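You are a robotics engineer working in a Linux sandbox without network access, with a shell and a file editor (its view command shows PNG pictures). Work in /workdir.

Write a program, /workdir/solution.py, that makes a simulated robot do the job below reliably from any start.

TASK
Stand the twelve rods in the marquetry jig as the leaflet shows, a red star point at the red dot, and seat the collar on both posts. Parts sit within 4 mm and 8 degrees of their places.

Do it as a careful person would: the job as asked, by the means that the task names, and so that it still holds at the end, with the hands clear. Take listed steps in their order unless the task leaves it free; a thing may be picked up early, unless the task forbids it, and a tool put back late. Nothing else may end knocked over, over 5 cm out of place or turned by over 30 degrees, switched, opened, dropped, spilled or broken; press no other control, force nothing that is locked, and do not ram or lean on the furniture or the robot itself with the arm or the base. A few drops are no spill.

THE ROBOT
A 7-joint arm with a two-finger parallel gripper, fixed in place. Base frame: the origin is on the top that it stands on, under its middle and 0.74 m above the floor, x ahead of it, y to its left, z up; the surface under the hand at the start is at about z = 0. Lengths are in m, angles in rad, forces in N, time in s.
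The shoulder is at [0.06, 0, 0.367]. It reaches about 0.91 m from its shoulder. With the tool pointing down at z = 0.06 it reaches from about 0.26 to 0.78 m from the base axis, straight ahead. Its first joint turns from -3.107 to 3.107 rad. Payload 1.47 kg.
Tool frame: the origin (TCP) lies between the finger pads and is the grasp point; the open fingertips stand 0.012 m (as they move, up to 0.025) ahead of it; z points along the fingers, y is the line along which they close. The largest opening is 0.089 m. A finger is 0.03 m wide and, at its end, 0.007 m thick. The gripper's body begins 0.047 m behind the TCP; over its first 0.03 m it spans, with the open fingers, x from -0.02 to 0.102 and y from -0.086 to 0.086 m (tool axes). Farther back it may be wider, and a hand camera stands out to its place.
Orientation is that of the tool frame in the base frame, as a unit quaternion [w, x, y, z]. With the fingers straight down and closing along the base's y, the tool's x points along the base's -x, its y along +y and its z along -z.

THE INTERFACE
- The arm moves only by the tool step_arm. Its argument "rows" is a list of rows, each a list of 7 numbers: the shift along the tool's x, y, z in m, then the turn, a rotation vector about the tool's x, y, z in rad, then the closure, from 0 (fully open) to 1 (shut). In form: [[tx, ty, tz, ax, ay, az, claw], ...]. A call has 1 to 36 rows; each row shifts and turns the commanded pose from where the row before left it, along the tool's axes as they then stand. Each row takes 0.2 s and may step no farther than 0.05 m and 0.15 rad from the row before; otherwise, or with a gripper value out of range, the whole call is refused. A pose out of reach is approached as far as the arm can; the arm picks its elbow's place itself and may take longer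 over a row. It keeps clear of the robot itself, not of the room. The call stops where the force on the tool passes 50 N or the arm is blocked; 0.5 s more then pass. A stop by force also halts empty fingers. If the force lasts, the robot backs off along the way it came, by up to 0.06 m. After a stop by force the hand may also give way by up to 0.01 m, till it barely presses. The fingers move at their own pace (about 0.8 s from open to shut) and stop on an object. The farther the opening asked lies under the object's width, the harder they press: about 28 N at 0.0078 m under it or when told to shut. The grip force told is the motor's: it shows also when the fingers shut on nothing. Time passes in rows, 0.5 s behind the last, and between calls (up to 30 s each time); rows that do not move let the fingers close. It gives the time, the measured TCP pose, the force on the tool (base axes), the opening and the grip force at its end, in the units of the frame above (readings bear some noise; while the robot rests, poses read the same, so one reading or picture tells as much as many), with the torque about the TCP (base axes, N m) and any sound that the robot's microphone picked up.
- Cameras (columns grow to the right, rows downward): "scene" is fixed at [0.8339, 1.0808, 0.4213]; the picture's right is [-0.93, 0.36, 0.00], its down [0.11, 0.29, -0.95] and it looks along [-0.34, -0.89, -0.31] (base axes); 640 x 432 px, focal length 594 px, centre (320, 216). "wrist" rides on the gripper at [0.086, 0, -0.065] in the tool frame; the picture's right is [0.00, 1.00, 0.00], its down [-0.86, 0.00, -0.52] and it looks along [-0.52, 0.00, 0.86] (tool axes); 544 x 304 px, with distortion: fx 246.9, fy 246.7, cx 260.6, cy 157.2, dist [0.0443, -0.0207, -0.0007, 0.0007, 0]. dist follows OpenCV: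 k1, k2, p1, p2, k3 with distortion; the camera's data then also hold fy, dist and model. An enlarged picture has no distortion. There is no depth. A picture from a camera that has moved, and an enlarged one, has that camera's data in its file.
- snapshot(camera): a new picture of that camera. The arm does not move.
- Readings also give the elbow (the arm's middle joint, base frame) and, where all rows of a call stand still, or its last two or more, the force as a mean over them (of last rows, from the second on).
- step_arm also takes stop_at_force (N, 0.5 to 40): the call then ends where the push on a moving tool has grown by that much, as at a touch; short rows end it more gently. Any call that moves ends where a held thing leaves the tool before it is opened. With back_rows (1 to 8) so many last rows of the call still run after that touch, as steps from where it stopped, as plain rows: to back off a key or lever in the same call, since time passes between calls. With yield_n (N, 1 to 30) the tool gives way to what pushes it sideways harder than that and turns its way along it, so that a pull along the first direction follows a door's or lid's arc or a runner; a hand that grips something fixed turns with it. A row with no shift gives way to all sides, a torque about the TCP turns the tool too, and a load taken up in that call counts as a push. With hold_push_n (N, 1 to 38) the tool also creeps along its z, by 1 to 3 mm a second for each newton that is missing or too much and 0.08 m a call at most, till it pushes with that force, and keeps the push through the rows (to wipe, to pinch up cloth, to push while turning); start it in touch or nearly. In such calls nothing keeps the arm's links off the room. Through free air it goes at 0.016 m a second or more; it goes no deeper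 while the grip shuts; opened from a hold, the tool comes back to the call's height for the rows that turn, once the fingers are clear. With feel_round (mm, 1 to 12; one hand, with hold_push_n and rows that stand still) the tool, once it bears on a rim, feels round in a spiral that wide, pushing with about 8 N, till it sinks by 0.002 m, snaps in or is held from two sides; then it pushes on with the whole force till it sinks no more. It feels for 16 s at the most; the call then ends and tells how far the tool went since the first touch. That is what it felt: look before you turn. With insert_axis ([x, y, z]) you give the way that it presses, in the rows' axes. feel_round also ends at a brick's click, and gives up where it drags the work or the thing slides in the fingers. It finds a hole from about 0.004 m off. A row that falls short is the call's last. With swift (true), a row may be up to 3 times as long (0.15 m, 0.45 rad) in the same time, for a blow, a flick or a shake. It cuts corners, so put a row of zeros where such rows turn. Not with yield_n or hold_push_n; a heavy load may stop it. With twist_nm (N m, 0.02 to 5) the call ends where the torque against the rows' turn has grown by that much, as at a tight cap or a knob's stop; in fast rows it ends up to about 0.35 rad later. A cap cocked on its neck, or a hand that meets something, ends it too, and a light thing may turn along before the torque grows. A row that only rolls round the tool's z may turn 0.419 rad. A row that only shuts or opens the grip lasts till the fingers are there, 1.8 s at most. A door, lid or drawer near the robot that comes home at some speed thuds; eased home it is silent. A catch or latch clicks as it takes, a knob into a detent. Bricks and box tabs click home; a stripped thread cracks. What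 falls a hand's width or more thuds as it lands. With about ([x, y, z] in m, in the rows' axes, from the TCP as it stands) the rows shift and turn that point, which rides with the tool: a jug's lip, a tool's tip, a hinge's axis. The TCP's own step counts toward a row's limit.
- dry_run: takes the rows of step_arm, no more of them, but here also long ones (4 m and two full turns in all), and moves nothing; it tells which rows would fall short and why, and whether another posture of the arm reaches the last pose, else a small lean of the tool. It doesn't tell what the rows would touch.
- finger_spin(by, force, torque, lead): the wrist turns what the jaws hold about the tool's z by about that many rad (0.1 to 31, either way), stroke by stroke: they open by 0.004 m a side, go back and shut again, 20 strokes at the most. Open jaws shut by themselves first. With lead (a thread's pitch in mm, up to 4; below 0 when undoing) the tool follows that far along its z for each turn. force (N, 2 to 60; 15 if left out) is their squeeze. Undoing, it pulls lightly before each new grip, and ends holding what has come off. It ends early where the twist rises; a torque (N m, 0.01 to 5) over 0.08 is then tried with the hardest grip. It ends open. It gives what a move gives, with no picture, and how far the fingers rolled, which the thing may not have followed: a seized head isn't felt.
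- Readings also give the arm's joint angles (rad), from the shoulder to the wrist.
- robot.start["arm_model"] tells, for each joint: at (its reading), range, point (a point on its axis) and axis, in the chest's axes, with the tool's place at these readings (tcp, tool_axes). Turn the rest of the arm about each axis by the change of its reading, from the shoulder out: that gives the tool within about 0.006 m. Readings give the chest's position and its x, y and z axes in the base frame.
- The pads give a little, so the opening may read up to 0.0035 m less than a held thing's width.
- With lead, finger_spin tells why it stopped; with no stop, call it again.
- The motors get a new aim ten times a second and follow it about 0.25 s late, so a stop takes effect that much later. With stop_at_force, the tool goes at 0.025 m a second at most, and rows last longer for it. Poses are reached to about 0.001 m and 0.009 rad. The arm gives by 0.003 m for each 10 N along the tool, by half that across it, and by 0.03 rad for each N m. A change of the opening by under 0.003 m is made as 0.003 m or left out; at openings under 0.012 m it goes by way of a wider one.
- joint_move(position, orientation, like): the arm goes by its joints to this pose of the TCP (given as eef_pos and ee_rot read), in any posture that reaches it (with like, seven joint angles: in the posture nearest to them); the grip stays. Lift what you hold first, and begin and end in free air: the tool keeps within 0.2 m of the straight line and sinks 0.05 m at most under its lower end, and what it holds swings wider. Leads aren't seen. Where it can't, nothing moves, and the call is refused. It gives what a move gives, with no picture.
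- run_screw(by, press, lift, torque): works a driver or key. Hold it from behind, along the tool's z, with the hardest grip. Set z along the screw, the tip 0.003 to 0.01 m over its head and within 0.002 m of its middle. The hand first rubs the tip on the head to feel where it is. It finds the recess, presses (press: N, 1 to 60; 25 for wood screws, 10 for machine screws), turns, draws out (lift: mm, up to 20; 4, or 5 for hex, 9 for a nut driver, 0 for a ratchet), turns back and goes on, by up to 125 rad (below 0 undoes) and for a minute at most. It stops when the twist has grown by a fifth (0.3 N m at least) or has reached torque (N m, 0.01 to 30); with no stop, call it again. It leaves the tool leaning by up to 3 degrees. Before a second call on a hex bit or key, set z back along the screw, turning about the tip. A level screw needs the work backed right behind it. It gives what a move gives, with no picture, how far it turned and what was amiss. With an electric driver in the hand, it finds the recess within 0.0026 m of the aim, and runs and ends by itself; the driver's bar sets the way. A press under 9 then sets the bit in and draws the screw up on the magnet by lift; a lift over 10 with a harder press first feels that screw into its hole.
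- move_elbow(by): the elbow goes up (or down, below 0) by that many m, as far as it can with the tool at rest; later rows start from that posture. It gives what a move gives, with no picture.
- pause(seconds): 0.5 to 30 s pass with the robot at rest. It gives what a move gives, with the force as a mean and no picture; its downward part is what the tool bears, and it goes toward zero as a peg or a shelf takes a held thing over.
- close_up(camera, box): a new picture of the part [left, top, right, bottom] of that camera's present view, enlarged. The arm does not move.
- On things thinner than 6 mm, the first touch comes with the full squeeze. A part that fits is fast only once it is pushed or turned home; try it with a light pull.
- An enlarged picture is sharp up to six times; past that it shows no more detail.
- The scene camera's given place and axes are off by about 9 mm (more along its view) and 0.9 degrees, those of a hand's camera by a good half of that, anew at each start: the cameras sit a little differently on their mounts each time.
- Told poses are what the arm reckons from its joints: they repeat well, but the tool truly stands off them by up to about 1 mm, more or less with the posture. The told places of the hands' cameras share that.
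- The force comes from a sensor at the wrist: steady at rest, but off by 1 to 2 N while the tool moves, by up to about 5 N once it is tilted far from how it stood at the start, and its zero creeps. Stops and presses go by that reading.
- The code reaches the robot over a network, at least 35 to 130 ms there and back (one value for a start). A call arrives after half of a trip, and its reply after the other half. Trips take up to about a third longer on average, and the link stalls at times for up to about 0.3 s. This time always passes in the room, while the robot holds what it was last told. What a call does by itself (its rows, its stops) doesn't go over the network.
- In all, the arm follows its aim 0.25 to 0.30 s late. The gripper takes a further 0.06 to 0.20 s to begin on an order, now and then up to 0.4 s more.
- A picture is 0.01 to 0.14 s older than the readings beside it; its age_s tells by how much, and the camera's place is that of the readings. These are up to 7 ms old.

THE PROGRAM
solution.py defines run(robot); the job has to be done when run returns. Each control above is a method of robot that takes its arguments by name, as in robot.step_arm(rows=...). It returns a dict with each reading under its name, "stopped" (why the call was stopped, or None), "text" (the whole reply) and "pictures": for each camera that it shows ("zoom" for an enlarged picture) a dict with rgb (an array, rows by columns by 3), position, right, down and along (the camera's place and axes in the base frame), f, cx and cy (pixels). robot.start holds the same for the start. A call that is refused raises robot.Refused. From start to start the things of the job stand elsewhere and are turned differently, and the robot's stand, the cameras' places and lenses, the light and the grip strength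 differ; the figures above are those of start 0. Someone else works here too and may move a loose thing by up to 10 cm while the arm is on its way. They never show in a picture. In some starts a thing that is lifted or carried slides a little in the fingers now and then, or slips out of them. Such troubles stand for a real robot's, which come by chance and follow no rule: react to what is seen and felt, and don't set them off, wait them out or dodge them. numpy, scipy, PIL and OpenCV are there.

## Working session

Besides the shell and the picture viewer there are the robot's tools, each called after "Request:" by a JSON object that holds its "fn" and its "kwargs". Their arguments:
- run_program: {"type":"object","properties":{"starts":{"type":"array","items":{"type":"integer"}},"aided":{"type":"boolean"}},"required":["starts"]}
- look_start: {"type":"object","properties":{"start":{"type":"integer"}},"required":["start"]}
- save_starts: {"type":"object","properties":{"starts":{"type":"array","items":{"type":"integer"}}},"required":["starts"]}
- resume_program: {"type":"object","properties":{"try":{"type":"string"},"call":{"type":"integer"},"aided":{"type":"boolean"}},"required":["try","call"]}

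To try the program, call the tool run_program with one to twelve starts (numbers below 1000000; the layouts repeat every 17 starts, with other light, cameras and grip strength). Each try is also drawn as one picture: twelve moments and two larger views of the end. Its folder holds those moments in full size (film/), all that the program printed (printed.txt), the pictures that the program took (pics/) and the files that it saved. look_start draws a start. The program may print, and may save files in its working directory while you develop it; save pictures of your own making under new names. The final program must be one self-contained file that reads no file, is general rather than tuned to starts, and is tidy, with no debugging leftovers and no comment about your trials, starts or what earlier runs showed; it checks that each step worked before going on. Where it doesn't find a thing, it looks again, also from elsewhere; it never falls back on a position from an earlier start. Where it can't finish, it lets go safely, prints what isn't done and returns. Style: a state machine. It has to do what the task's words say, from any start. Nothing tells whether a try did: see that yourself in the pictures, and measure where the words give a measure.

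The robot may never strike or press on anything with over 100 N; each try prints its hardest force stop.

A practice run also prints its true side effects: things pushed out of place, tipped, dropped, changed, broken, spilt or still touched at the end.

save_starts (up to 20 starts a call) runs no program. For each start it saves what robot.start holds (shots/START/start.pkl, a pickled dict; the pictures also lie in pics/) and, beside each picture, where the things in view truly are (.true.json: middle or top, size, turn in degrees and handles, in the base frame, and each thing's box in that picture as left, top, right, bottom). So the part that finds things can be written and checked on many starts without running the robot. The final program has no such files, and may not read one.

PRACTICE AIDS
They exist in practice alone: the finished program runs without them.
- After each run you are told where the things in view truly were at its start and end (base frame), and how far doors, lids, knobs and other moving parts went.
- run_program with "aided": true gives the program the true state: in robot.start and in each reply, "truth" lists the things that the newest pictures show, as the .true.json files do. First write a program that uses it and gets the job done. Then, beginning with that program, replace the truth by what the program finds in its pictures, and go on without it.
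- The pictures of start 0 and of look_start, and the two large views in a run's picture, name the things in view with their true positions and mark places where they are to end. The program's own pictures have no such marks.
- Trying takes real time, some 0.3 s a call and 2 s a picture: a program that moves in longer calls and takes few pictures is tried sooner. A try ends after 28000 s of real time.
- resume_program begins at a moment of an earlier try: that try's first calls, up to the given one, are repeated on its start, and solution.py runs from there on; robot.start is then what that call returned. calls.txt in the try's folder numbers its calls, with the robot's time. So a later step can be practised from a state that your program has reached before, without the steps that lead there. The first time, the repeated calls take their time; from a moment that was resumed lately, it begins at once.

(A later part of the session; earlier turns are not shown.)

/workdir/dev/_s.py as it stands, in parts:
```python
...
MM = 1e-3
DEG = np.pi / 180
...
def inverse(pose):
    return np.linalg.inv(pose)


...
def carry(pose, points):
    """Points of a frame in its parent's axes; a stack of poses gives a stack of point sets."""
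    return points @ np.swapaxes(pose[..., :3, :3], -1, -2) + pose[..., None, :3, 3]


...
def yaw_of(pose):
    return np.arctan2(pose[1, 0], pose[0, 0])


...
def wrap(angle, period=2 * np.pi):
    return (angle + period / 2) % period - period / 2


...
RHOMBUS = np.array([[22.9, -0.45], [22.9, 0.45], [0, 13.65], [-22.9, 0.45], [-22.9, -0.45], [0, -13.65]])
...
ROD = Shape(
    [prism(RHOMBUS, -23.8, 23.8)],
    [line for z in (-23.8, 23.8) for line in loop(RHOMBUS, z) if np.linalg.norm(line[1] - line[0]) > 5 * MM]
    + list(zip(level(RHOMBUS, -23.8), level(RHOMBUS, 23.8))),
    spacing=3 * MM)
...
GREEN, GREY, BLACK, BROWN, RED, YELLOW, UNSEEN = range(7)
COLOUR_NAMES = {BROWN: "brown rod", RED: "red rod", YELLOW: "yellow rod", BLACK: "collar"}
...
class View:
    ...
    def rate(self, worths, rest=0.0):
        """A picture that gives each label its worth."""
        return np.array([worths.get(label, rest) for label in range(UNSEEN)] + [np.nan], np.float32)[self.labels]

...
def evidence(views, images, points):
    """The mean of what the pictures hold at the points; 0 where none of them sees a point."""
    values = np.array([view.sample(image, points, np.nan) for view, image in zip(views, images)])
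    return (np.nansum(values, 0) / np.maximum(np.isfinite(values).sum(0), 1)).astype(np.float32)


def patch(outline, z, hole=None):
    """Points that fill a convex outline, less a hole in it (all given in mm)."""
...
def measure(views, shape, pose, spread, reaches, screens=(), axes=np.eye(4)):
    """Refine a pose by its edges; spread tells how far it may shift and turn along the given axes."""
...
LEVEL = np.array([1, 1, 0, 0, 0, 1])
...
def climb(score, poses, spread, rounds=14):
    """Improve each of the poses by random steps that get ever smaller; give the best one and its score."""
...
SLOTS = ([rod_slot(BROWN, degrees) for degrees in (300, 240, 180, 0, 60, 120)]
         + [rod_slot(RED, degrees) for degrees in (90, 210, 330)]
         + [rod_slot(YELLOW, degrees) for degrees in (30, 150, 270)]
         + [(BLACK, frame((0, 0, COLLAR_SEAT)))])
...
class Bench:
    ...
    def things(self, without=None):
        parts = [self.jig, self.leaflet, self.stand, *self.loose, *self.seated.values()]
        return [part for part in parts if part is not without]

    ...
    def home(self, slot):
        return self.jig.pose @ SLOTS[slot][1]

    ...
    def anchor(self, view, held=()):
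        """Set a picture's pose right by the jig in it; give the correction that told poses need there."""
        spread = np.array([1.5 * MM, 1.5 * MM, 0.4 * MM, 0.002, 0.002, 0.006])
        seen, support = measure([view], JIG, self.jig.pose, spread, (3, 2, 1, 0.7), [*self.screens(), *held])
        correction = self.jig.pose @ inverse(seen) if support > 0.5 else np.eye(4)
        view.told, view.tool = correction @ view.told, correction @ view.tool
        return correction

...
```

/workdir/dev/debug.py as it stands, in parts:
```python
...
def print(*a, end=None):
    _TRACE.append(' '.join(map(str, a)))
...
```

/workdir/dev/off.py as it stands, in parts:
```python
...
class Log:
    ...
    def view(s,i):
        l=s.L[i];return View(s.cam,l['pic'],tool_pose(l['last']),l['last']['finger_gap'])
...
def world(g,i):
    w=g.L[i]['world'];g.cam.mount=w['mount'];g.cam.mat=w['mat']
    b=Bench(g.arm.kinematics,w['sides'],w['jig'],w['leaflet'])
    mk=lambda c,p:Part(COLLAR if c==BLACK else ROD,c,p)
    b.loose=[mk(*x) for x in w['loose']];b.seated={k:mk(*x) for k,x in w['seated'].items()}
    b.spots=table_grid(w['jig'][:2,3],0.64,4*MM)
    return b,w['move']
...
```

```bash
cd /workdir && cat dev/hooks.py dev/debug.py dev/off.py dev/mkres.py dev/x1.py dev/v6.py dev/v1.py dev/mk.sh dev/ed.py
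```

```text
# ---- development only: print what the states do
def _truth_near(pose, name):
    T = [t for t in (SPY.truth or []) if name in t['name']]
    return min(T, key=lambda t: np.linalg.norm(np.array(t['centre']) - pose[:3, 3]), default=None)
def _r(x, n=1): return ' '.join(f'{v:.{n}f}' for v in np.atleast_1d(x))
def _diff(part, pose):
    t = _truth_near(pose, COLOUR_NAMES[part.colour].split()[0])
    if t is None: return ''
    c = pose[:3, 3] + (pose[:3, 2] * 0.0065 if part.shape is COLLAR else 0)
    return f"| true-own {_r((np.array(t['centre']) - c) * 1e3)} yaw {wrap(t['yaw'] * DEG - yaw_of(pose), np.pi) / DEG:.1f} tilt {t['tilt']}"
def _at(): return f'   [{SPY.n}|{len(_LOG) - 1}]'
def _note(self, what, *a):
    m = self.move
    if what == 'sight':
        print(_at(), f'sight sup {a[1]:.2f}', _diff(a[0], a[0].pose))
    elif what in ('grasp', 'slid'):
        new = inverse(self.arm.pose) @ a[0]; old = inverse(m.grasp)
        extra = f'sup {a[1]:.2f}' if what == 'grasp' else f'gain {a[1]:.3f} far {a[2] * 1e3:.1f} score {a[3]:.2f}'
        print(_at(), f'{what} {extra} shift {_r((new[:3, 3] - old[:3, 3]) * 1e3)} turn {_r(turn_of(new @ inverse(old)) / DEG)}', _diff(m.part, a[0] if what == 'grasp' else m.part.pose))
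    else:
        print(_at(), what, *a)
Job.note = _note
def _bnote(self, what, slot, part, pose, support, share):
    import sys
    off = inverse(self.jig.pose) @ pose; home = SLOTS[slot][1]
    bad = support < 0.55 or share < 0.8 or apart(off, home) > 0.002 or abs(off[2, 3] - home[2, 3]) > 0.0015
    if bad or (slot == max(self.seated, default=-1)):
        print(_at(), f'confirm {slot} sup {support:.2f} share {share:.2f} off {_r((off - home)[:3, 3] * 1e3)} yaw {wrap(yaw_of(off) - yaw_of(home), np.pi) / DEG:.1f}', _diff(part, pose))
Bench.note = _bnote
def _wrap_state(name):
    f = getattr(Job, name)
    def g(self):
        global JOB
        JOB = self
        r = f(self); m = self.move
        if name == 'choose' and r.__name__ == 'approach':
            p = m.part.pose @ m.grasp
            print(f'[{SPY.n}] t={SPY.last["time"]:.0f} slot {m.slot} {COLOUR_NAMES[m.part.colour]} at {_r(m.part.pose[:3, 3], 3)} tilt {tilt_of(m.part.pose) / DEG:.0f} -> {_r(m.goal[:3, 3], 3)} w {m.grip.width * 1e3:.0f}/{m.grip.opening * 1e3:.0f} lean {tilt_of(p) / DEG:.0f}/{tilt_of(m.goal @ m.grasp) / DEG:.0f} effort {m.effort:.1f}')
        elif name != 'choose':
            b = self.bench
            print(f'[{SPY.n}] {name}: jig {_r(b.jig.pose[:2, 3], 4)} {yaw_of(b.jig.pose) / DEG:.2f} mount {_r(self.camera.mount[:3, 3] * 1e3)} missing', [b.missing(c) for c in (BROWN, RED, YELLOW, BLACK)], 'seated', len(b.seated), 'log', len(_LOG) - 1, *[f'STRAY {_r(p.pose[:3, 3], 3)} tilt {tilt_of(p.pose) / DEG:.0f} {_diff(p, p.pose)}' for p in b.loose if not on_mat(p)])
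        return r
    g.__name__ = name
    setattr(Job, name, g)
for _n in ('survey', 'calibrate', 'take_stock', 'search', 'examine', 'inspect', 'press', 'reroute', 'choose'): _wrap_state(_n)
def _world():
    j = globals().get('JOB')
    if not j or not j.bench: return None
    b = j.bench; m = j.move
    return dict(mount=j.camera.mount, mat=j.camera.mat, sides=b.mat, jig=b.jig.pose, leaflet=b.leaflet.pose, loose=[(p.colour, p.pose) for p in b.loose], seated={k: (p.colour, p.pose) for k, p in b.seated.items()},
                move=m and dict(colour=m.part.colour, pose=m.part.pose, grasp=m.grasp, goal=m.goal, slot=m.slot, lift=m.lift, width=m.grip.width))


# ---- development only: record pictures and truth
import pickle as _pickle, time as _time, traceback as _tb
_LOG = []; _TRACE = []; _print = print
def print(*a, end=None):
    _TRACE.append(' '.join(map(str, a)))
class _Spy:
    def __init__(s, robot):
        s._r = robot; s.start = robot.start; s.Refused = robot.Refused; s.last = robot.start; s.n = 0; s.truth = robot.start.get('truth')
        _LOG.append(dict(tag='start', start={k: v for k, v in robot.start.items() if k != 'pictures'}, pic=robot.start['pictures'].get('scene'), wrist=robot.start['pictures'].get('wrist')))
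    def __getattr__(s, name):
        def call(**k):
            s.n += 1
            if s.n > 1500: raise RuntimeError('call cap')
            try:
                r = getattr(s._r, name)(**k)
            except s.Refused as e:
                print(f'   [{s.n}] {name} refused: {e}'); raise
            if 'eef_pos' in r: s.last = r
            if r.get('truth'): s.truth = r['truth']
            if r.get('stopped'): print(f'   [{s.n}] {name} stopped: {r["stopped"][:60]} F {r.get("contact_force")}')
            for key in r:
                if 'sound' in key or 'heard' in key: print(f'   [{s.n}] {key}: {r[key]}')
            for cam, pic in r.get('pictures', {}).items():
                import sys
                f = sys._getframe(1); names = []
                while f and len(names) < 5:
                    names.append(f.f_code.co_name); f = f.f_back
                _LOG.append(dict(tag=f'{s.n}:' + '/'.join(names[1:4]), n=s.n, pic=pic, truth=r.get('truth'), world=globals().get('_world', lambda: None)(), last={k: v for k, v in s.last.items() if k not in ('pictures', 'truth', 'text', 'arm_model')}))
            return r
        return call
_run = run
def run(robot):
    global SPY
    SPY = _Spy(robot); t = _time.time(); c = _time.process_time()
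    try:
        _run(SPY)
    except Exception:
        print(_tb.format_exc())
    finally:
        for i in range(0, len(_LOG), 60): _pickle.dump(_LOG[i:i + 60], open(f'log{i // 60:02d}.pkl', 'wb'))
        open('trace.txt', 'w').write('\n'.join(_TRACE) + '\n')
        _print('\n'.join([x[-300:] if 'Traceback' in x else x[:90] for x in _TRACE if x.startswith(('Setback', 'Done', 'Not done', 'Traceback', '!'))][-8:]))
        _print({k: sum(k in x for x in _TRACE) for k in ('] t=', 'caught', 'search:', 'inspect:', 'examine:', 'press:', 'reroute:')}, f'real {_time.time() - t:.0f} s, cpu {_time.process_time() - c:.0f} s')
"""offline helpers: load a log and rebuild views"""
import pickle,glob,sys,time,types,numpy as np,cv2
np.set_printoptions(precision=3,suppress=True,linewidth=170)
src=''.join(open(f).read() for f in sorted(glob.glob('/workdir/src/*.py')))
open('/workdir/dev/_s.py','w').write(src)
sys.path.insert(0,'/workdir/dev')
from _s import *
class Log:
        path=path if '/' in path else '/workdir/runs/'+path
        s.path=path
        s.L=sum((pickle.load(open(f,'rb')) for f in sorted(glob.glob(path+'/log*.pkl'))),[]);st=dict(s.L[0]['start'])
        st['pictures']={'wrist':s.L[0].get('wrist') or pickle.load(open('/workdir/shots/0/start.pkl','rb'))['pictures']['wrist']}
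        s.robot=types.SimpleNamespace(start=st);s.arm=Arm(s.robot);s.cam=Camera(s.arm)
    def view(s,i):
        l=s.L[i];return View(s.cam,l['pic'],tool_pose(l['last']),l['last']['finger_gap'])
    def truth(s,idx):
        out={}
        for i in idx:
            for t in s.L[i]['truth'] or []: out[(t['name'],tuple(t['centre']))]=t
        return list(out.values())
PAL=np.array([[60,140,60],[200,200,200],[0,0,0],[20,70,130],[0,0,255],[0,230,255],[255,0,255],[255,128,0]],np.uint8)
def tile(ims,nc,path='/workdir/dev/z.png',k=1):
    ims=[cv2.resize(i,(544,307)) if i.shape[:2]!=(307,544) else i for i in ims]
    while len(ims)%nc: ims.append(ims[0]*0)
    cv2.imwrite(path,cv2.resize(np.vstack([np.hstack(ims[i:i+nc]) for i in range(0,len(ims),nc)]),None,fx=k,fy=k,interpolation=cv2.INTER_AREA))
def bgr(v): return np.ascontiguousarray(v.rgb[...,::-1].astype(np.uint8))
def draw(im,v,shape,pose,col=(255,0,0)):
    for b in shape.blocks:
        cv2.polylines(im,[cv2.convexHull((np.clip(v.project(carry(pose,b)),-2e3,2e3)*8).round().astype(np.int32))],True,col,1,cv2.LINE_AA,3)
    return im
def world(g,i):
    w=g.L[i]['world'];g.cam.mount=w['mount'];g.cam.mat=w['mat']
    b=Bench(g.arm.kinematics,w['sides'],w['jig'],w['leaflet'])
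    mk=lambda c,p:Part(COLLAR if c==BLACK else ROD,c,p)
    b.loose=[mk(*x) for x in w['loose']];b.seated={k:mk(*x) for k,x in w['seated'].items()}
    b.spots=table_grid(w['jig'][:2,3],0.64,4*MM)
    return b,w['move']
def dots(im,v,shape,pose,col=(255,0,0)):
    for q in v.project(carry(pose,shape.edges[0][~shape.hides(shape.edges[0],(inverse(pose)@v.pose)[:3,3],-3e-4)])): cv2.circle(im,tuple((q*8).round().astype(int).clip(-9999,9999).tolist()),5,col,-1,cv2.LINE_AA,3)
    return im
"""python3 dev/mkres.py RUN LOGINDEX [experiment.py] : append a resume stub to solution.py (debug build); experiment(j) is run"""
import pickle,sys,base64,zlib,glob,numpy as np
L=sum((pickle.load(open(f,'rb')) for f in sorted(glob.glob(f'/workdir/runs/{sys.argv[1]}/log*.pkl'))),[]);i=int(sys.argv[2])
w=L[0]['wrist']
st=dict(L[0]['start']);st.pop('truth',None);st['pictures']={'wrist':{**w,'rgb':np.zeros_like(w['rgb'])}}
blob=base64.b64encode(zlib.compress(pickle.dumps((st,L[i]['world'])))).decode()
print('resume at call',L[i]['n'],L[i]['tag'])
open('/workdir/solution.py','a').write(f'''
import base64 as _b64, zlib as _zl
_ST, _W = _pickle.loads(_zl.decompress(_b64.b64decode("{blob}")))
def _run(robot):
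    global JOB
    robot.start = _ST
    _LOG[0] = dict(tag='start', start={{k: v for k, v in _ST.items() if k != 'pictures'}}, wrist=_ST['pictures']['wrist'])
    JOB = j = Job(robot); w = _W
    j.arm.reading = robot.pause(seconds=0.5); j.arm.aim = j.arm.pose; j.arm.closure = 1 - j.arm.gap / FULL_GAP
    j.camera.mount, j.camera.mat = w['mount'], w['mat']
    j.bench = b = Bench(j.kinematics, w['sides'], w['jig'], w['leaflet'])
    mk = lambda c, p: Part(COLLAR if c == BLACK else ROD, c, p)
    b.loose = [mk(*x) for x in w['loose']]; b.seated = {{k: mk(*x) for k, x in w['seated'].items()}}
    b.spots = table_grid(w['jig'][:2, 3], 0.7, 4 * MM); b.spots[inside(b.mat, b.spots) < 0.015] = np.nan
    m = w['move']
    if m:
        grip = next(g for g in [*TOP_GRIPS, TAB_GRIP, *SIDE_GRIPS, END_GRIP, RING_GRIP] if g.width == m['width'])
        j.move = Move(mk(m['colour'], m['pose']), grip, m['slot'], m['grasp'], m['goal'], m.get('lift', 0.0135 if m['colour'] in (RED, YELLOW) else 0), 0)
        if robot.last['finger_force'] > 5:
            j.laden = True; j.arm.closure = 1 - (grip.width - 10 * MM) / FULL_GAP
    experiment(j)
''' + open(sys.argv[3]).read())
def show(j, tag=''):
    j.camera.look(carry(j.bench.jig.pose, prism(hexagon(52), 40, 75)))
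    J = j.bench.jig.pose.copy(); J[:2, 3] += (0.00058, 0.00032)
    out = []
    for s, (c, h) in enumerate(SLOTS[:12]):
        t = _truth_near(J @ h, COLOUR_NAMES[c].split()[0])
        if t is None: continue
        d = (inverse(J) @ np.r_[t['centre'], 1])[:3] - h[:3, 3]
        if np.linalg.norm(d[:2]) > 0.01: continue
        o = h[:2, 3] / np.linalg.norm(h[:2, 3])
        out.append(f"{s}:({d[:2] @ o * 1e3:.1f},{(d[1] * o[0] - d[0] * o[1]) * 1e3:.1f},{d[2] * 1e3:.0f}|{wrap(t['yaw'] * DEG - yaw_of(J @ h), np.pi) / DEG:.0f},{t['tilt']})")
    print(tag, ' '.join(out))
from off import *
for run in sys.argv[1:]:
    g=Log(run);L=g.L
    J=[l['world']['jig'] for l in L if l.get('world')][-1].copy()
    acc=[np.mean(P,0) for l in L[1:] if len(P:=[t['centre'] for t in l['truth'] or [] if 'brown' in t['name'] and np.linalg.norm(np.array(t['centre'])[:2]-J[:2,3])<.05])==6]
    J[:2,3]=np.mean(acc,0)[:2];print(run)
    for i,l in enumerate(L):
        if 'look_at_jig/check' not in l['tag'] or not 6<=l['world']['move']['slot']<12: continue
        out=[]
        for s,(c,h) in enumerate(SLOTS[:12]):
            T=[t for t in l['truth'] if COLOUR_NAMES[c].split()[0] in t['name'] and np.linalg.norm(np.array(t['centre'])-(J@h)[:3,3])<.012]
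            if not T or s<6: continue
            t=T[0];d=(inverse(J)@np.r_[t['centre'],1])[:3]-h[:3,3];o=h[:2,3]/np.linalg.norm(h[:2,3])
            out.append(f"{s}:({d[:2]@o*1e3:.1f},{(d[1]*o[0]-d[0]*o[1])*1e3:.1f}|{wrap(t['yaw']*DEG-yaw_of(J@h),np.pi)/DEG:.0f})")
        print(' ',i,' '.join(out))
from off import *
g=Log(sys.argv[1]);ims=[]
for i in map(int,sys.argv[2].split()):
    b,m=world(g,i);v=g.view(i)
    im=(255*(bgr(v)/255.)**0.6).astype(np.uint8)
    cv2.putText(im,str(i),(4,16),0,0.5,(255,255,0),1)
    ims.append(im)
tile(ims,int(sys.argv[3]),k=float(sys.argv[4]) if len(sys.argv)>4 else 1)
print('ok')
cd /workdir
if [ "$1" = clean ]; then cat src/*.py > solution.py; else cat src/*.py dev/hooks.py dev/debug.py > solution.py; fi
python3 -c "import time;t=time.time();import solution;print('import ok',round(time.time()-t,1))"
def sub(path, old, new):
    s=open(path).read(); assert s.count(old)==1,(path,old,s.count(old)); open(path,'w').write(s.replace(old,new))
def cut(path, a, b, new=''):
    s=open(path).read(); assert s.count(a)==1,(a,s.count(a)); i=s.index(a); k=s.index(b,i) if b else len(s); open(path,'w').write(s[:i]+new+s[k:])
BASE,SH,A,V,F,R,P,G,B,J=['/workdir/src/'+n for n in '10_base.py 20_shapes.py 30_arm.py 40_views.py 50_finders.py 55_rods.py 60_planner.py 65_grips.py 70_bench.py 80_job.py'.split()]
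H='/workdir/dev/hooks.py'
```

```bash
cd /workdir && cat src/40_views.py src/50_finders.py
```

```text
# ---------------------------------------------------------------- pictures

GREEN, GREY, BLACK, BROWN, RED, YELLOW, UNSEEN = range(7)
COLOUR_NAMES = {BROWN: "brown rod", RED: "red rod", YELLOW: "yellow rod", BLACK: "collar"}

# Log red/green, log blue/green and weighted log brightness, each less that of the mat.
SWATCHES = [
    (GREEN, (0.00, 0.00, 0.00)), (GREEN, (-0.05, -0.02, -0.12)),
    (GREY, (0.18, 0.16, 0.05)), (GREY, (0.16, 0.16, -0.05)),
    (BLACK, (0.10, 0.21, -0.16)), (BLACK, (0.03, 0.12, -0.28)),
    (BROWN, (0.40, 0.04, -0.04)), (BROWN, (0.34, -0.08, -0.19)), (BROWN, (0.42, -0.18, -0.22)),
    (RED, (0.85, 0.00, -0.03)), (RED, (0.85, -0.17, -0.19)),
    (YELLOW, (0.30, -0.40, 0.08)), (YELLOW, (0.30, -0.68, -0.05))]
BRIGHTNESS_WEIGHT = 0.15


class Camera:
    """The hand camera, with what is known of its mount and of the light."""

    def __init__(self, arm):
        self.arm = arm
        self.mount = np.eye(4)
        self.mat = None

    def told_pose(self, picture):
        axes = np.array([picture["right"], picture["down"], picture["along"]]).T
        return frame(picture["position"], Rotation.from_matrix(axes).as_rotvec())

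    @cached_property
    def on_tool(self):
        start = self.arm.robot.start
        return inverse(tool_pose(start)) @ self.told_pose(start["pictures"]["wrist"])

    def look(self, points=None):
        """A picture of the whole view, or enlarged to the part that holds the points."""
        lens = self.arm.robot.start["pictures"]["wrist"]
        size = np.array(lens["rgb"].shape[1::-1])
        middle, share = size / 2, 1.0
        if points is not None:
            local = carry(inverse(self.arm.pose @ self.on_tool @ self.mount), points)
            pixels = lens["f"] * local[:, :2] / np.maximum(local[:, 2:], 0.02) + (lens["cx"], lens["cy"])
            low, high = np.clip([pixels.min(0) - 8, pixels.max(0) + 8], 0, size)
            share = np.clip(np.max((high - low) / size), 0.2, 1)
            middle = np.clip((low + high) / 2, share * size / 2, size - share * size / 2)
        box = np.r_[middle - share * size / 2, middle + share * size / 2].round().astype(int)
        picture = self.arm.robot.close_up(camera="wrist", box=box.tolist())["pictures"]["zoom"]
        return View(self, picture, self.arm.pose, self.arm.gap)

    def learn_light(self, views):
        """Take the colour of the mat from the table under the hand."""
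        spots = np.c_[np.mgrid[-0.2:0.2:40j, -0.2:0.2:40j].reshape(2, -1).T + views[0].tool[:2, 3], np.zeros(1600)]
        tints = np.vstack([view.sample(view.tints, spots, np.nan) for view in views])
        self.mat = np.nanmedian(tints[tints[:, 0] < np.nanpercentile(tints[:, 0], 50)], axis=0)
        self.mat = np.median(tints[np.linalg.norm(tints - self.mat, axis=1) < 0.15], axis=0)


class View:
    """One picture of the hand camera."""

    def __init__(self, camera, picture, tool, gap):
        self.camera, self.tool, self.fingers = camera, tool, fingers(gap)
        self.rgb = picture["rgb"].astype(np.float32)
        self.told = camera.told_pose(picture)
        self.focal = picture["f"]
        self.centre = np.array([picture["cx"], picture["cy"]]) - 0.5
        self.size = np.array(self.rgb.shape[1::-1])

    @property
    def pose(self):
        return self.told @ self.camera.mount

    def project(self, points, pose=None):
        local = carry(inverse(self.pose if pose is None else pose), points)
        return self.focal * local[..., :2] / np.maximum(local[..., 2:], 1 * MM) + self.centre

    def holds(self, pixels, border=0):
        return np.all((pixels >= border) & (pixels <= self.size - 1 - border), axis=-1)

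    def sample(self, image, points, outside):
        pixels = self.project(points)
        seen = self.holds(pixels)
        values = np.full(points.shape[:-1] + image.shape[2:], outside, image.dtype)
        columns, rows = pixels[seen].round().astype(int).T
        values[seen] = image[rows, columns]
        return values

    def cover(self, shape, pose, grow=0.0):
        """The pixels that a body covers, widened by a length at the body's distance."""
        mask = np.zeros(self.rgb.shape[:2], np.uint8)
        for block in shape.blocks:
            points = carry(pose, block)
            depth = carry(inverse(self.pose), points)[:, 2]
            if depth.max() > 0.02:
                outline = cv2.convexHull(np.clip(self.project(points), -2e4, 2e4).round().astype(np.int32))
                cv2.fillConvexPoly(mask, outline, 1)
                cv2.polylines(mask, [outline], True, 1, 1 + int(2 * grow * self.focal / np.abs(depth).mean()))
        return mask > 0

    @cached_property
    def tints(self):
        red, green, blue = cv2.GaussianBlur(np.log(self.rgb + 4), (0, 0), 0.8).transpose(2, 0, 1)
        return np.dstack([red - green, blue - green, BRIGHTNESS_WEIGHT * green])

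    @cached_property
    def labels(self):
        distances = [np.square(self.tints - self.camera.mat - swatch).sum(2) for _, swatch in SWATCHES]
        labels = np.array([label for label, _ in SWATCHES], np.uint8)[np.argmin(distances, axis=0)]
        labels[self.cover(self.fingers, self.tool, 2 * MM)] = UNSEEN
        return labels

    def rate(self, worths, rest=0.0):
        """A picture that gives each label its worth."""
        return np.array([worths.get(label, rest) for label in range(UNSEEN)] + [np.nan], np.float32)[self.labels]

    @cached_property
    def smooth(self):
        return cv2.GaussianBlur(np.sqrt(self.rgb), (0, 0), 0.7)


# ---------------------------------------------------------------- finding things

def table_grid(middle, reach, cell, z=0.0):
    steps = np.arange(-round(reach / cell), round(reach / cell) + 1) * cell
    x, y = np.meshgrid(middle[0] + steps, middle[1] + steps)
    return np.dstack([x, y, np.full(x.shape, z)])


def disc(radius):
    return cv2.getStructuringElement(cv2.MORPH_ELLIPSE, (2 * int(radius) + 1,) * 2)


def evidence(views, images, points):
    """The mean of what the pictures hold at the points; 0 where none of them sees a point."""
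    values = np.array([view.sample(image, points, np.nan) for view, image in zip(views, images)])
    return (np.nansum(values, 0) / np.maximum(np.isfinite(values).sum(0), 1)).astype(np.float32)


def patch(outline, z, hole=None):
    """Points that fill a convex outline, less a hole in it (all given in mm)."""
    spots = table_grid((0, 0), np.abs(outline).max(), 2.0)[..., :2].reshape(-1, 2)

    def within(polygon):
        sides = ConvexHull(polygon).equations
        return np.all(spots @ sides[:, :2].T + sides[:, 2] <= 0, axis=1)

    return level(spots[within(outline) & (True if hole is None else ~within(hole))], z)


def search_table(views, marks, middle, reach, cell, yaws):
    """The level pose at which the marks (points, cue, weight) best meet the pictures, and its score."""
    half = int(max(np.linalg.norm(points[:, :2], axis=1).max() for points, _, _ in marks) / cell) + 2
    grid = table_grid(middle, reach + half * cell, cell)
    plans = [evidence(views, [cue(view) for view in views], grid + (0, 0, points[0, 2])) for points, cue, _ in marks]
    best_pose, best_score = None, -np.inf
    for yaw in yaws:
        score = 0
        for plan, (points, _, weight) in zip(plans, marks):
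            kernel = np.zeros((2 * half + 1, 2 * half + 1), np.float32)
            columns, rows = (carry(flat(0, 0, yaw), points)[:, :2] / cell).round().astype(int).T + half
            np.add.at(kernel, (rows, columns), weight / len(points))
            score = score + cv2.matchTemplate(plan, kernel, cv2.TM_CCORR)
        row, column = np.unravel_index(score.argmax(), score.shape)
        if score[row, column] > best_score:
            best_pose, best_score = flat(*grid[row + half, column + half, :2], yaw), score[row, column]
    return best_pose, best_score


def is_mat(view):
    return view.rate({GREEN: 1}, rest=-1)


def is_grey(view):
    return view.rate({GREY: 1, GREEN: -1})


def is_dark(view):
    """How far each pixel is darker than what lies around it."""
    light = view.tints[..., 2] / BRIGHTNESS_WEIGHT
    width = 2 * int(0.02 * view.focal / view.pose[2, 3]) + 1
    around = cv2.morphologyEx(light, cv2.MORPH_CLOSE, np.ones((width, width), np.uint8))
    return np.minimum((around - light) / 0.7, 1) * view.rate({GREEN: 1, BLACK: 1, GREY: 1})


def leaflet_marks():
    marks = [(patch(oblong(-210, 210, -136, -99), 0), is_mat, 0.25)]
    for z in (15, 55, 95):
        y = -96 + z * 148 / 265
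        marks.append((patch(oblong(-210, 210, y - 6, y + 6), z), is_grey, 0.2))
    beside = [patch(oblong(x, x + 50, -94, -62), 30) for x in (-262, 212)]
    return marks + [(np.vstack(beside), is_mat, 0.15)]


JIG_MARKS = [(patch(PLATE, 12), is_grey, 0.5), (patch(PLATE + 20 * np.sign(PLATE), 8, PLATE), is_mat, 0.5)]
COLLAR_MARKS = [
    (np.vstack([patch(hexagon(57.9), 8, hexagon(49))] + [patch(tab, 8) for tab in TABS]), is_dark, 0.8),
    (patch(hexagon(75), 8, hexagon(65)), is_dark, -0.4),
    (patch(hexagon(42), 0), is_mat, 0.2)]
LEAFLET_MARKS = leaflet_marks()


def find_mat(views, jig):
    """The four sides of the mat, which lies square to the jig: each an outward normal and an offset."""
    grid = table_grid(jig[:2, 3], 0.9, 0.01)
    green = np.uint8(evidence(views, [is_mat(view) for view in views], grid) > 0)
    _, regions, sizes, _ = cv2.connectedComponentsWithStats(cv2.morphologyEx(green, cv2.MORPH_OPEN, np.ones((5, 5))))
    points = grid[regions == 1 + sizes[1:, cv2.CC_STAT_AREA].argmax()][:, :2]
    normals = np.array([heading(yaw_of(jig) + quarter * np.pi / 2)[:2] for quarter in range(4)])
    return np.c_[normals, -np.percentile(points @ normals.T, 99.7, axis=0)]


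def inside(sides, points):
    """How far the points lie inside a convex outline."""
    return -np.max(points[..., :2] @ sides[:, :2].T + sides[:, 2], axis=-1)


# ---------------------------------------------------------------- measuring by edges

EDGE_CONTRAST = 0.12


def visible_edges(view, shape, pose, screens):
    """Which of the shape's edge points the picture shows."""
    points = shape.edges[0]
    visible = view.holds(view.project(carry(pose, points)), 4)
    for screen, place, margin in ([(shape, pose, -0.3 * MM), (view.fingers, view.tool, 1.5 * MM)]
                                  + [(part.shape, part.pose, 0) for part in screens]):
        local = inverse(place)
        visible &= ~screen.hides(carry(local @ pose, points), (local @ view.pose)[:3, 3], margin)
    return np.flatnonzero(visible)


def edge_pixels(view, shape, pose, chosen):
    """Where the chosen edge points lie in the picture, and the directions of the edges there."""
    pixels, ahead = (view.project(carry(pose, points[chosen])) for points in shape.edges)
    return pixels, (ahead - pixels) / (np.linalg.norm(ahead - pixels, axis=-1, keepdims=True) + 1e-12)


def edge_scores(views, shape, poses, screens=()):
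    """How sharp the pictures are, from 0 to 1, across the shape's edges at each of some poses that are much alike."""
    middle, total, count = poses[len(poses) // 2], np.zeros(len(poses)), 0
    for view in views:
        chosen = visible_edges(view, shape, middle, screens)
        if len(chosen):
            pixels, along = edge_pixels(view, shape, poses, chosen)
            step = max(0.4 * MM * view.focal / np.linalg.norm(middle[:3, 3] - view.pose[:3, 3]), 1.0)
            image = cv2.GaussianBlur(view.smooth, (0, 0), 0.6 * step)
            left, right = (cv2.remap(image, np.float32(pixels + side * step * along[..., ::-1] * (1, -1)), None,
                                     cv2.INTER_LINEAR, borderMode=cv2.BORDER_REPLICATE) for side in (-1, 1))
            contrast = np.linalg.norm(left - right, axis=-1)
            total, count = total + np.sum(contrast / (contrast + 1), axis=1), count + len(chosen)
    return total / max(count, 20)


def match_edges(view, image, shape, seen_as, reach, screens):
    """For the shape's visible edge points: which they are, the nearest edges in the image, and their normals."""
    chosen = visible_edges(view, shape, view.pose @ seen_as, screens)
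    pixels, along = edge_pixels(view, shape, view.pose @ seen_as, chosen)
    across = along[:, ::-1] * (1, -1)
    reach = max(reach * view.focal / seen_as[2, 3], 1.5)
    steps = np.arange(-np.ceil(reach) - 1, np.ceil(reach) + 1.1, 0.5)
    spots = (pixels[:, None, None] + steps[:, None, None] * across[:, None, None]
             + np.arange(-2, 3)[:, None] * along[:, None, None])
    profile = np.stack([map_coordinates(layer, [spots[..., 1], spots[..., 0]], order=1, mode="nearest").mean(2)
                        for layer in np.atleast_3d(image).transpose(2, 0, 1)], -1)
    slope = np.linalg.norm(profile[:, 2:] - profile[:, :-2], axis=2)
    before, here, after, steps = slope[:, :-2], slope[:, 1:-1], slope[:, 2:], steps[2:-2]
    peaks = here * (here >= before) * (here >= after) * (here > EDGE_CONTRAST)
    best = np.arange(len(chosen)), np.argmax(np.sqrt(peaks) * np.exp(-0.5 * (steps / reach) ** 2), axis=1)
    offset = steps[best[1]] + 0.25 * (before - after)[best] / np.minimum((before - 2 * here + after)[best], -1e-6)
    return chosen, pixels + np.where(peaks[best] > 0, offset, np.nan)[:, None] * across, across


def fit_edges(views, images, shape, place, numbers, reaches, screens=()):
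    """Fit numbers, each about normally distributed, so that the shape's edges meet those in the images.

    place(numbers) gives the shape's pose in each camera's frame. Returns the numbers and the
    share of the visible edge points that an edge in the image bears out.
    """
    def misses(values):
        parts = []
        for view, seen_as, (chosen, found, across) in zip(views, place(values), matches):
            local = carry(seen_as, shape.edges[0][chosen])
            pixels = view.focal * local[:, :2] / local[:, 2:] + view.centre
            parts.append(((pixels - found) * across).sum(1) * seen_as[2, 3] / view.focal)
        return np.concatenate(parts)

    units = np.eye(len(numbers))
    for reach in np.array(reaches) * MM:
        matches = [match_edges(view, image, shape, seen_as, reach, screens)
                   for view, image, seen_as in zip(views, images, place(numbers))]
        for _ in range(5):
            miss = misses(numbers)
            found = np.isfinite(miss)
            slope = np.array([misses(numbers + 1e-3 * unit) - miss for unit in units]).T[found] / 1e-3
            weighted = slope.T * 0.25 / (max(reach / 4, 0.2 * MM) ** 2 + miss[found] ** 2)
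            numbers = numbers - np.linalg.solve(weighted @ slope + units, weighted @ miss[found] + numbers)
    miss = np.nan_to_num(misses(numbers), nan=1)
    return numbers, np.sum(np.abs(miss) < 0.5 * MM) / max(len(miss), 20)


def measure(views, shape, pose, spread, reaches, screens=(), axes=np.eye(4)):
    """Refine a pose by its edges; spread tells how far it may shift and turn along the given axes."""
    def moved(numbers):
        return axes @ nudged(inverse(axes) @ pose, numbers * spread)

    cameras = inverse(np.array([view.pose for view in views]))
    numbers, support = fit_edges(views, [view.smooth for view in views], shape,
                                 lambda values: cameras @ moved(values), np.zeros(6), reaches, screens)
    return moved(numbers), support


def calibrate(views, jig):
    """Find the jig's pose and the camera's mount from pictures taken all round; tell the support too."""
    def unpack(numbers):
        wobble = numbers[9:].reshape(-1, 6) * np.repeat([0.3 * MM, 0.7e-3], 3)
        return (jig @ flat(*numbers[:3] * (0.02, 0.02, 0.1)), frame(0.01 * numbers[3:6], 0.015 * numbers[6:9]),
                frame(wobble[:, :3], wobble[:, 3:]))

    def place(numbers):
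        pose, mount, wobble = unpack(numbers)
        return inverse(cameras @ mount @ wobble) @ pose

    def plate(view):
        grey = cv2.morphologyEx(np.float32(view.labels == GREY), cv2.MORPH_CLOSE, disc(15))
        return cv2.GaussianBlur(grey, (0, 0), 1.0)

    cameras = np.array([view.told for view in views])
    numbers, _ = fit_edges(views, [plate(view) for view in views], Shape(JIG.blocks, loop(PLATE, 11)), place,
                           np.zeros(9 + 6 * len(views)), (35, 20, 10, 5))
    numbers, support = fit_edges(views, [view.smooth for view in views], JIG, place, numbers, (3, 2, 1.2, 0.8))
    return *unpack(numbers)[:2], support


def face_the_dot(views, jig):
    """The jig's pose, turned so that its y axis points at the red dots."""
    poses = jig @ COLLAR_TURNS
    redness = [evidence(views, [view.tints[..., 0] for view in views], carry(pose, DOTS * MM)).mean() for pose in poses]
    if np.ptp(redness) < 0.2:
        raise Trouble("the red dot is not to be seen")
    return poses[np.argmax(redness)]
```

```bash
cd /workdir && python3 dev/v6.py 024_start4 024_start3 024_start13 021_start1 021_start6 021_start10; python3 dev/v1.py 024_start4 "89 91 98 109 118 125" 3
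```

```text
024_start4
  84 6:(1.3,-0.2|0)
  91 6:(1.3,-0.2|0) 7:(-4.6,3.3|0)
  98 6:(1.3,-0.2|0) 7:(-3.1,1.6|2) 8:(1.8,0.4|0)
  109 6:(1.3,-0.2|0) 7:(-3.1,1.6|2) 8:(1.8,0.4|0) 9:(-0.6,1.1|0)
  118 6:(1.3,-0.2|0) 7:(-3.4,2.6|1) 8:(1.8,0.4|0) 9:(-0.6,1.1|0) 10:(0.4,-0.5|-1)
024_start3
  66 6:(-0.1,-0.3|-1)
  73 6:(-0.1,-0.3|-1) 7:(0.4,-0.4|1)
  80 6:(-0.1,-0.3|-1) 7:(0.4,-0.4|1) 8:(-0.5,-0.8|1)
  87 6:(-0.1,-0.3|-1) 7:(0.4,-0.4|1) 8:(-0.5,-0.8|1) 9:(0.1,-0.8|0)
  94 6:(-0.1,-0.3|2) 7:(0.1,0.5|-3) 8:(-0.5,-0.8|1) 9:(0.1,-0.8|1) 10:(-1.7,-0.1|-1)
  103 6:(-0.1,-0.3|2) 7:(1.4,-0.2|0) 8:(-0.5,-0.8|0) 9:(0.1,-0.8|0) 10:(-0.7,-0.4|0) 11:(-1.0,-0.3|0)
024_start13
  66 6:(-0.8,0.9|-2)
  73 6:(-1.8,-1.1|6) 7:(-2.7,-2.6|-1)
  80 6:(-0.8,-0.1|6) 7:(-2.7,-2.6|-1) 8:(1.1,0.1|-0)
  87 6:(1.2,0.9|1) 7:(-2.7,-2.6|-0) 8:(0.3,-0.4|1) 9:(-0.6,0.7|2)
  94 6:(1.2,-0.1|1) 7:(-1.7,-0.9|-0) 8:(0.3,-0.4|1) 9:(-0.6,0.7|2) 10:(1.0,0.1|-0)
  103 6:(1.2,-0.1|1) 7:(-1.7,-0.9|-0) 8:(0.3,-0.4|1) 9:(-0.6,0.7|2) 10:(1.0,0.1|-0) 11:(1.3,0.0|-0)
021_start1
  78 6:(0.9,0.2|0)
  85 6:(0.9,0.2|0) 7:(-1.4,1.1|0)
  92 6:(0.9,0.2|0) 7:(-1.4,1.1|1) 8:(-1.1,0.7|-1)
  103 6:(0.9,0.2|0) 7:(-1.4,1.1|1) 8:(-1.1,0.7|0) 9:(-0.1,1.2|0)
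  110 6:(0.9,0.2|0) 7:(-0.5,1.4|0) 8:(-1.1,0.7|0) 9:(-0.1,1.2|0) 10:(-0.8,-0.7|0)
  119 6:(0.9,0.2|0) 7:(1.0,-0.3|0) 8:(-1.1,0.7|-1) 9:(-0.1,1.2|0) 10:(0.2,-1.0|0) 11:(1.5,-0.1|-1)
021_start6
  68 6:(1.5,0.0|0)
  75 6:(1.5,0.0|0) 7:(-0.8,0.7|-1)
  82 6:(1.5,0.0|0) 7:(-0.8,0.7|-1) 8:(-0.3,-1.4|0)
  89 6:(1.5,0.0|0) 7:(-0.8,0.7|-1) 8:(-0.3,-1.4|0) 9:(-0.6,-1.2|0)
  98 6:(1.5,0.0|0) 7:(-0.8,0.7|-1) 8:(-0.3,-1.4|0) 9:(-0.6,-1.2|0) 10:(0.3,-0.5|-1)
  107 6:(1.5,0.0|0) 7:(0.4,-1.2|0) 8:(1.0,0.5|0) 9:(-0.1,-0.3|0) 10:(0.3,-0.5|-1) 11:(-1.0,1.1|0)
021_start10
  74 6:(-1.0,0.1|0)
  81 6:(-1.0,0.1|0) 7:(-0.5,1.0|-2)
  88 6:(-1.0,0.1|0) 7:(-0.5,1.0|-2) 8:(-1.6,0.7|1)
  95 6:(-1.0,1.1|-1) 7:(-0.5,1.0|-2) 8:(0.3,-0.5|0) 9:(-0.8,0.7|-1)
  102 6:(0.0,0.1|0) 7:(-0.5,1.0|-2) 8:(0.3,-0.5|0) 9:(-0.8,0.7|-1) 10:(0.1,-0.1|0)
  109 6:(0.0,0.1|0) 7:(0.7,-0.8|0) 8:(-0.3,0.3|-1) 9:(-0.8,0.7|-1) 10:(0.1,-0.1|0) 11:(-0.5,1.0|-1)
ok
```

View /workdir/dev/z.png

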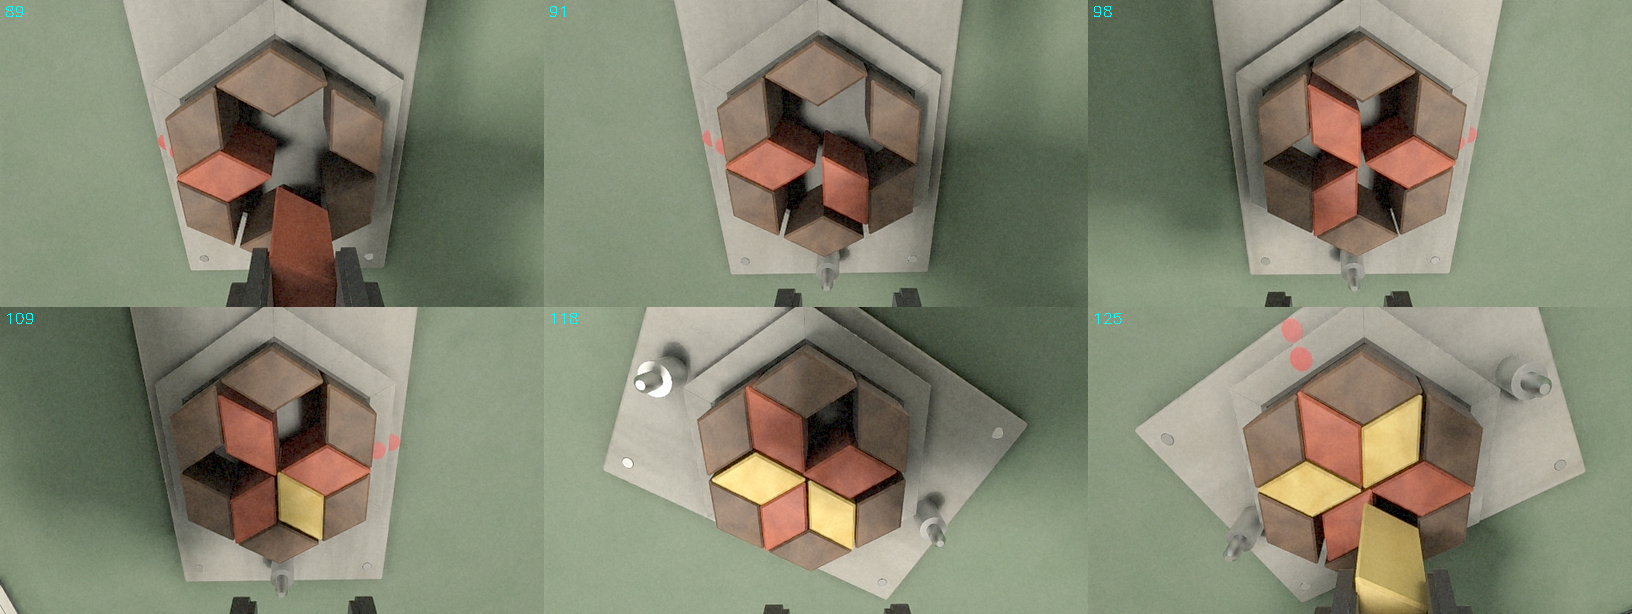

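```bash
cd /workdir && cat > dev/t30.py <<'E'
from off import *
TOP=patch(RHOMBUS,23.8);RIM=patch(1.35*RHOMBUS,23.8,RHOMBUS)
def top_score(views,colour,images):
    def score(poses):
        return evidence(views,images,carry(poses,TOP)).sum(-1)-evidence(views,images,carry(poses,RIM)).sum(-1)
    return score
E=[]
for run in sys.argv[1:]:
    g=Log(run);L=g.L
    J0=[l['world']['jig'] for l in L if l.get('world')][-1].copy();J=J0.copy()
    acc=[np.mean(P,0) for l in L[1:] if len(P:=[t['centre'] for t in l['truth'] or [] if 'brown' in t['name'] and np.linalg.norm(np.array(t['centre'])[:2]-J[:2,3])<.05])==6]
    J[:2,3]=np.mean(acc,0)[:2];print(run,(J-J0)[:2,3]*1e3)
    for i,l in enumerate(L):
        if 'look_at_jig/check' not in l['tag'] or not 5<=l['world']['move']['slot']<12: continue
        b,m=world(g,i);v=g.view(i);b.anchor(v)
        out=[]
        for s,(c,h) in enumerate(SLOTS[:12]):
            T=[t for t in l['truth'] if COLOUR_NAMES[c].split()[0] in t['name'] and np.linalg.norm(np.array(t['centre'])-(J@h)[:3,3])<.012]
            if not T or s not in b.seated: continue
            t=T[0];d=(inverse(J)@np.r_[t['centre'],1])[:3]-h[:3,3];o=h[:2,3]/np.linalg.norm(h[:2,3])
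            im=[cv2.GaussianBlur(v.rate({c:1}),(0,0),1.5)]
            t0=time.time()
            p,sc=climb(top_score([v],c,im),b.home(s)[None],LEVEL*(3*MM,3*MM,0,0,0,3*DEG),10)
            p2,sup=measure([v],ROD,p,np.array([0.7 * MM, 0.7 * MM, 0.3 * MM, 0.3 * DEG, 0.3 * DEG, 1.5 * DEG]),(1,0.7),b.things(b.seated[s]))
            e=(inverse(J0)@p)[:3,3]-h[:3,3];e2=(inverse(J0)@p2)[:3,3]-h[:3,3]
            E.append([c,*(e-d)[:2]*1e3,*(e2-d)[:2]*1e3,wrap(yaw_of(p)-t['yaw']*DEG,np.pi)/DEG,wrap(yaw_of(p2)-t['yaw']*DEG,np.pi)/DEG,sup])
            if c==RED and (np.linalg.norm(d[:2])>2.2e-3 or np.linalg.norm(e[:2])>2.2e-3) or np.linalg.norm((e-d)[:2])>1.8e-3:
                out.append(f"{s}:true{d[:2]*1e3} col{e[:2]*1e3} edge{e2[:2]*1e3} {sup:.2f}")
        if out: print(' ',i,'\n     '.join(out))
E=np.array(E)
for c in (BROWN,RED,YELLOW):
    e=E[E[:,0]==c];print(c,len(e),'rms',np.sqrt((e[:,1:7]**2).mean(0)),'max',np.abs(e[:,1:7]).max(0),'sup',e[:,7].min(),e[:,7].mean())
print(time.time()-t0)
E
cd dev && python3 t30.py 024_start4 024_start3 024_start13 021_start1 021_start6 021_start10 2>&1 | cut -c1-150 | tail -60
```

```text
     1:true[-0.012 -0.123] col[ 1.109 -1.555] edge[ 1.314 -1.268] 0.65
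     7:true[1.051 1.626] col[-0.821  0.037] edge[-1.029 -0.158] 0.62
021_start1 [0.256 0.703]
  67 1:true[-1.031 -0.039] col[ -1.349 -10.   ] edge[-1.401 -9.84 ] 0.23
     3:true[ 0.288 -0.301] col[1.149 1.485] edge[0.647 1.432] 0.39
     4:true[ 0.755 -0.627] col[ 3.401 -2.635] edge[ 3.725 -2.526] 0.37
  78 0:true[ 0.103 -0.713] col[-1.996 -1.209] edge[-1.664 -1.307] 0.62
     1:true[-1.031 -0.039] col[-4.694  0.173] edge[-4.354  0.108] 0.56
     2:true[0.142 0.342] col[-1.445 -2.815] edge[-1.705 -2.316] 0.64
     6:true[-0.158  0.874] col[0.605 2.418] edge[0.247 2.822] 0.61
  85 0:true[ 0.103 -0.713] col[ 3.22  -0.106] edge[ 3.278 -0.091] 0.54
     6:true[-0.158  0.874] col[-1.391  3.119] edge[-1.26   2.788] 0.64
  92 4:true[ 0.755 -0.627] col[-0.654  1.906] edge[-0.587  1.614] 0.37
     5:true[-0.379  0.047] col[0.176 2.123] edge[0.076 1.932] 0.68
     6:true[-0.158  0.874] col[-0.075  2.396] edge[-0.249  1.499] 0.67
     7:true[ 1.779 -0.244] col[-0.205 -1.695] edge[ 0.782 -1.192] 0.56
     8:true[-0.624  1.2  ] col[ 0.601 -0.225] edge[0.208 0.035] 0.60
  103 2:true[1.556 0.343] col[-0.268  0.646] edge[-0.787  0.802] 0.75
     5:true[-0.379  0.047] col[-2.206  0.302] edge[-1.713  0.534] 0.52
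     6:true[-0.158  0.874] col[0.68  3.888] edge[0.291 3.646] 0.45
     8:true[-0.624  1.2  ] col[1.222 0.651] edge[ 1.522 -0.12 ] 0.57
  110 6:true[-0.158  0.874] col[0.079 2.66 ] edge[0.915 2.543] 0.82
  119 6:true[-0.158  0.874] col[-0.103  2.49 ] edge[-0.129  3.533] 0.93
021_start6 [-0.114 -0.096]
  61 1:true[0.14 0.07] col[ 5.091 12.614] edge[ 4.975 12.699] 0.47
     3:true[-0.946 -0.155] col[1.461 1.761] edge[1.784 1.962] 0.37
     4:true[-0.032 -0.576] col[ 4.318 -1.626] edge[ 3.909 -1.424] 0.35
  68 1:true[0.14 0.07] col[-4.965 -0.315] edge[-4.901 -0.675] 0.48
     2:true[ 0.057 -1.353] col[-0.787 -3.594] edge[-1.056 -3.51 ] 0.67
     6:true[-0.008  1.498] col[0.783 2.315] edge[0.595 2.607] 0.56
  75 0:true[-0.858 -0.832] col[3.874 0.478] edge[3.5   0.705] 0.58
     3:true[-0.946 -0.155] col[ 1.566 -2.129] edge[ 1.454 -2.305] 0.57
     6:true[-0.008  1.498] col[-0.642  3.156] edge[-0.577  2.37 ] 0.78
     7:true[ 1.083 -0.176] col[-0.669  0.572] edge[-0.701  0.365] 0.75
  82 4:true[-0.032 -0.576] col[0.098 1.41 ] edge[0.079 1.04 ] 0.39
     6:true[-0.008  1.498] col[0.089 2.448] edge[-0.003  2.275] 0.57
     7:true[ 1.083 -0.176] col[-0.771 -1.105] edge[-1.022 -0.973] 0.58
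     8:true[-0.915 -1.081] col[-0.342 -2.226] edge[ 0.017 -2.241] 0.72
  89 2:true[ 0.054 -0.353] col[-1.906  0.388] edge[-1.345  0.647] 0.68
     5:true[-0.034  0.324] col[-2.006  0.536] edge[-1.959  0.232] 0.51
     6:true[-0.008  1.498] col[0.49  3.052] edge[0.799 2.619] 0.64
     8:true[-0.915 -1.081] col[ 1.074 -1.519] edge[ 1.73  -1.881] 0.63
  98 6:true[-0.008  1.498] col[0.494 2.181] edge[0.346 1.882] 0.84
     7:true[ 1.083 -0.176] col[-1.117  0.017] edge[-0.783  0.214] 0.78
  107 4:true[-0.032 -0.576] col[2.251 0.5  ] edge[2.052 0.47 ] 0.80
     8:true[ 1.083 -0.076] col[ 2.29  -0.804] edge[ 2.007 -0.599] 0.56
021_start10 [-0.251  0.137]
  67 1:true[-0.013 -0.388] col[-11.21   16.207] edge[-11.096  16.941] 0.19
     3:true[-0.061 -0.676] col[0.958 1.267] edge[0.616 0.682] 0.58
  74 6:true[-0.094 -0.982] col[-1.351  0.662] edge[-0.875  0.43 ] 0.69
  81 0:true[-0.013 -0.332] col[2.242 0.677] edge[2.589 0.748] 0.42
     6:true[-0.094 -0.982] col[-0.858  1.016] edge[-0.999  1.279] 0.48
  88 6:true[-0.094 -0.982] col[0.172 1.361] edge[0.107 1.665] 0.60
     7:true[ 0.955 -0.636] col[-0.542 -1.918] edge[-0.287 -1.914] 0.50
     8:true[-1.048  1.418] col[ 0.942 -0.76 ] edge[ 0.483 -0.042] 0.65
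  95 6:true[-1.094 -0.983] col[0.377 1.982] edge[0.306 2.165] 0.62
3 246 rms [1.681 2.388 1.627 2.393 2.277 2.259] max [11.197 16.712 11.083 17.329 11.644 12.29 ] sup 0.19047619047619047 0.7618105408341064
4 87 rms [1.398 1.251 1.302 1.187 2.006 1.986] max [5.231 3.18  5.249 3.149 5.74  5.406] sup 0.3392857142857143 0.7114128962245652
5 33 rms [0.688 0.398 0.389 0.412 1.301 0.621] max [1.445 1.062 0.738 1.468 2.969 2.037] sup 0.559322033898305 0.8982491133668357
0.03649020195007324
```

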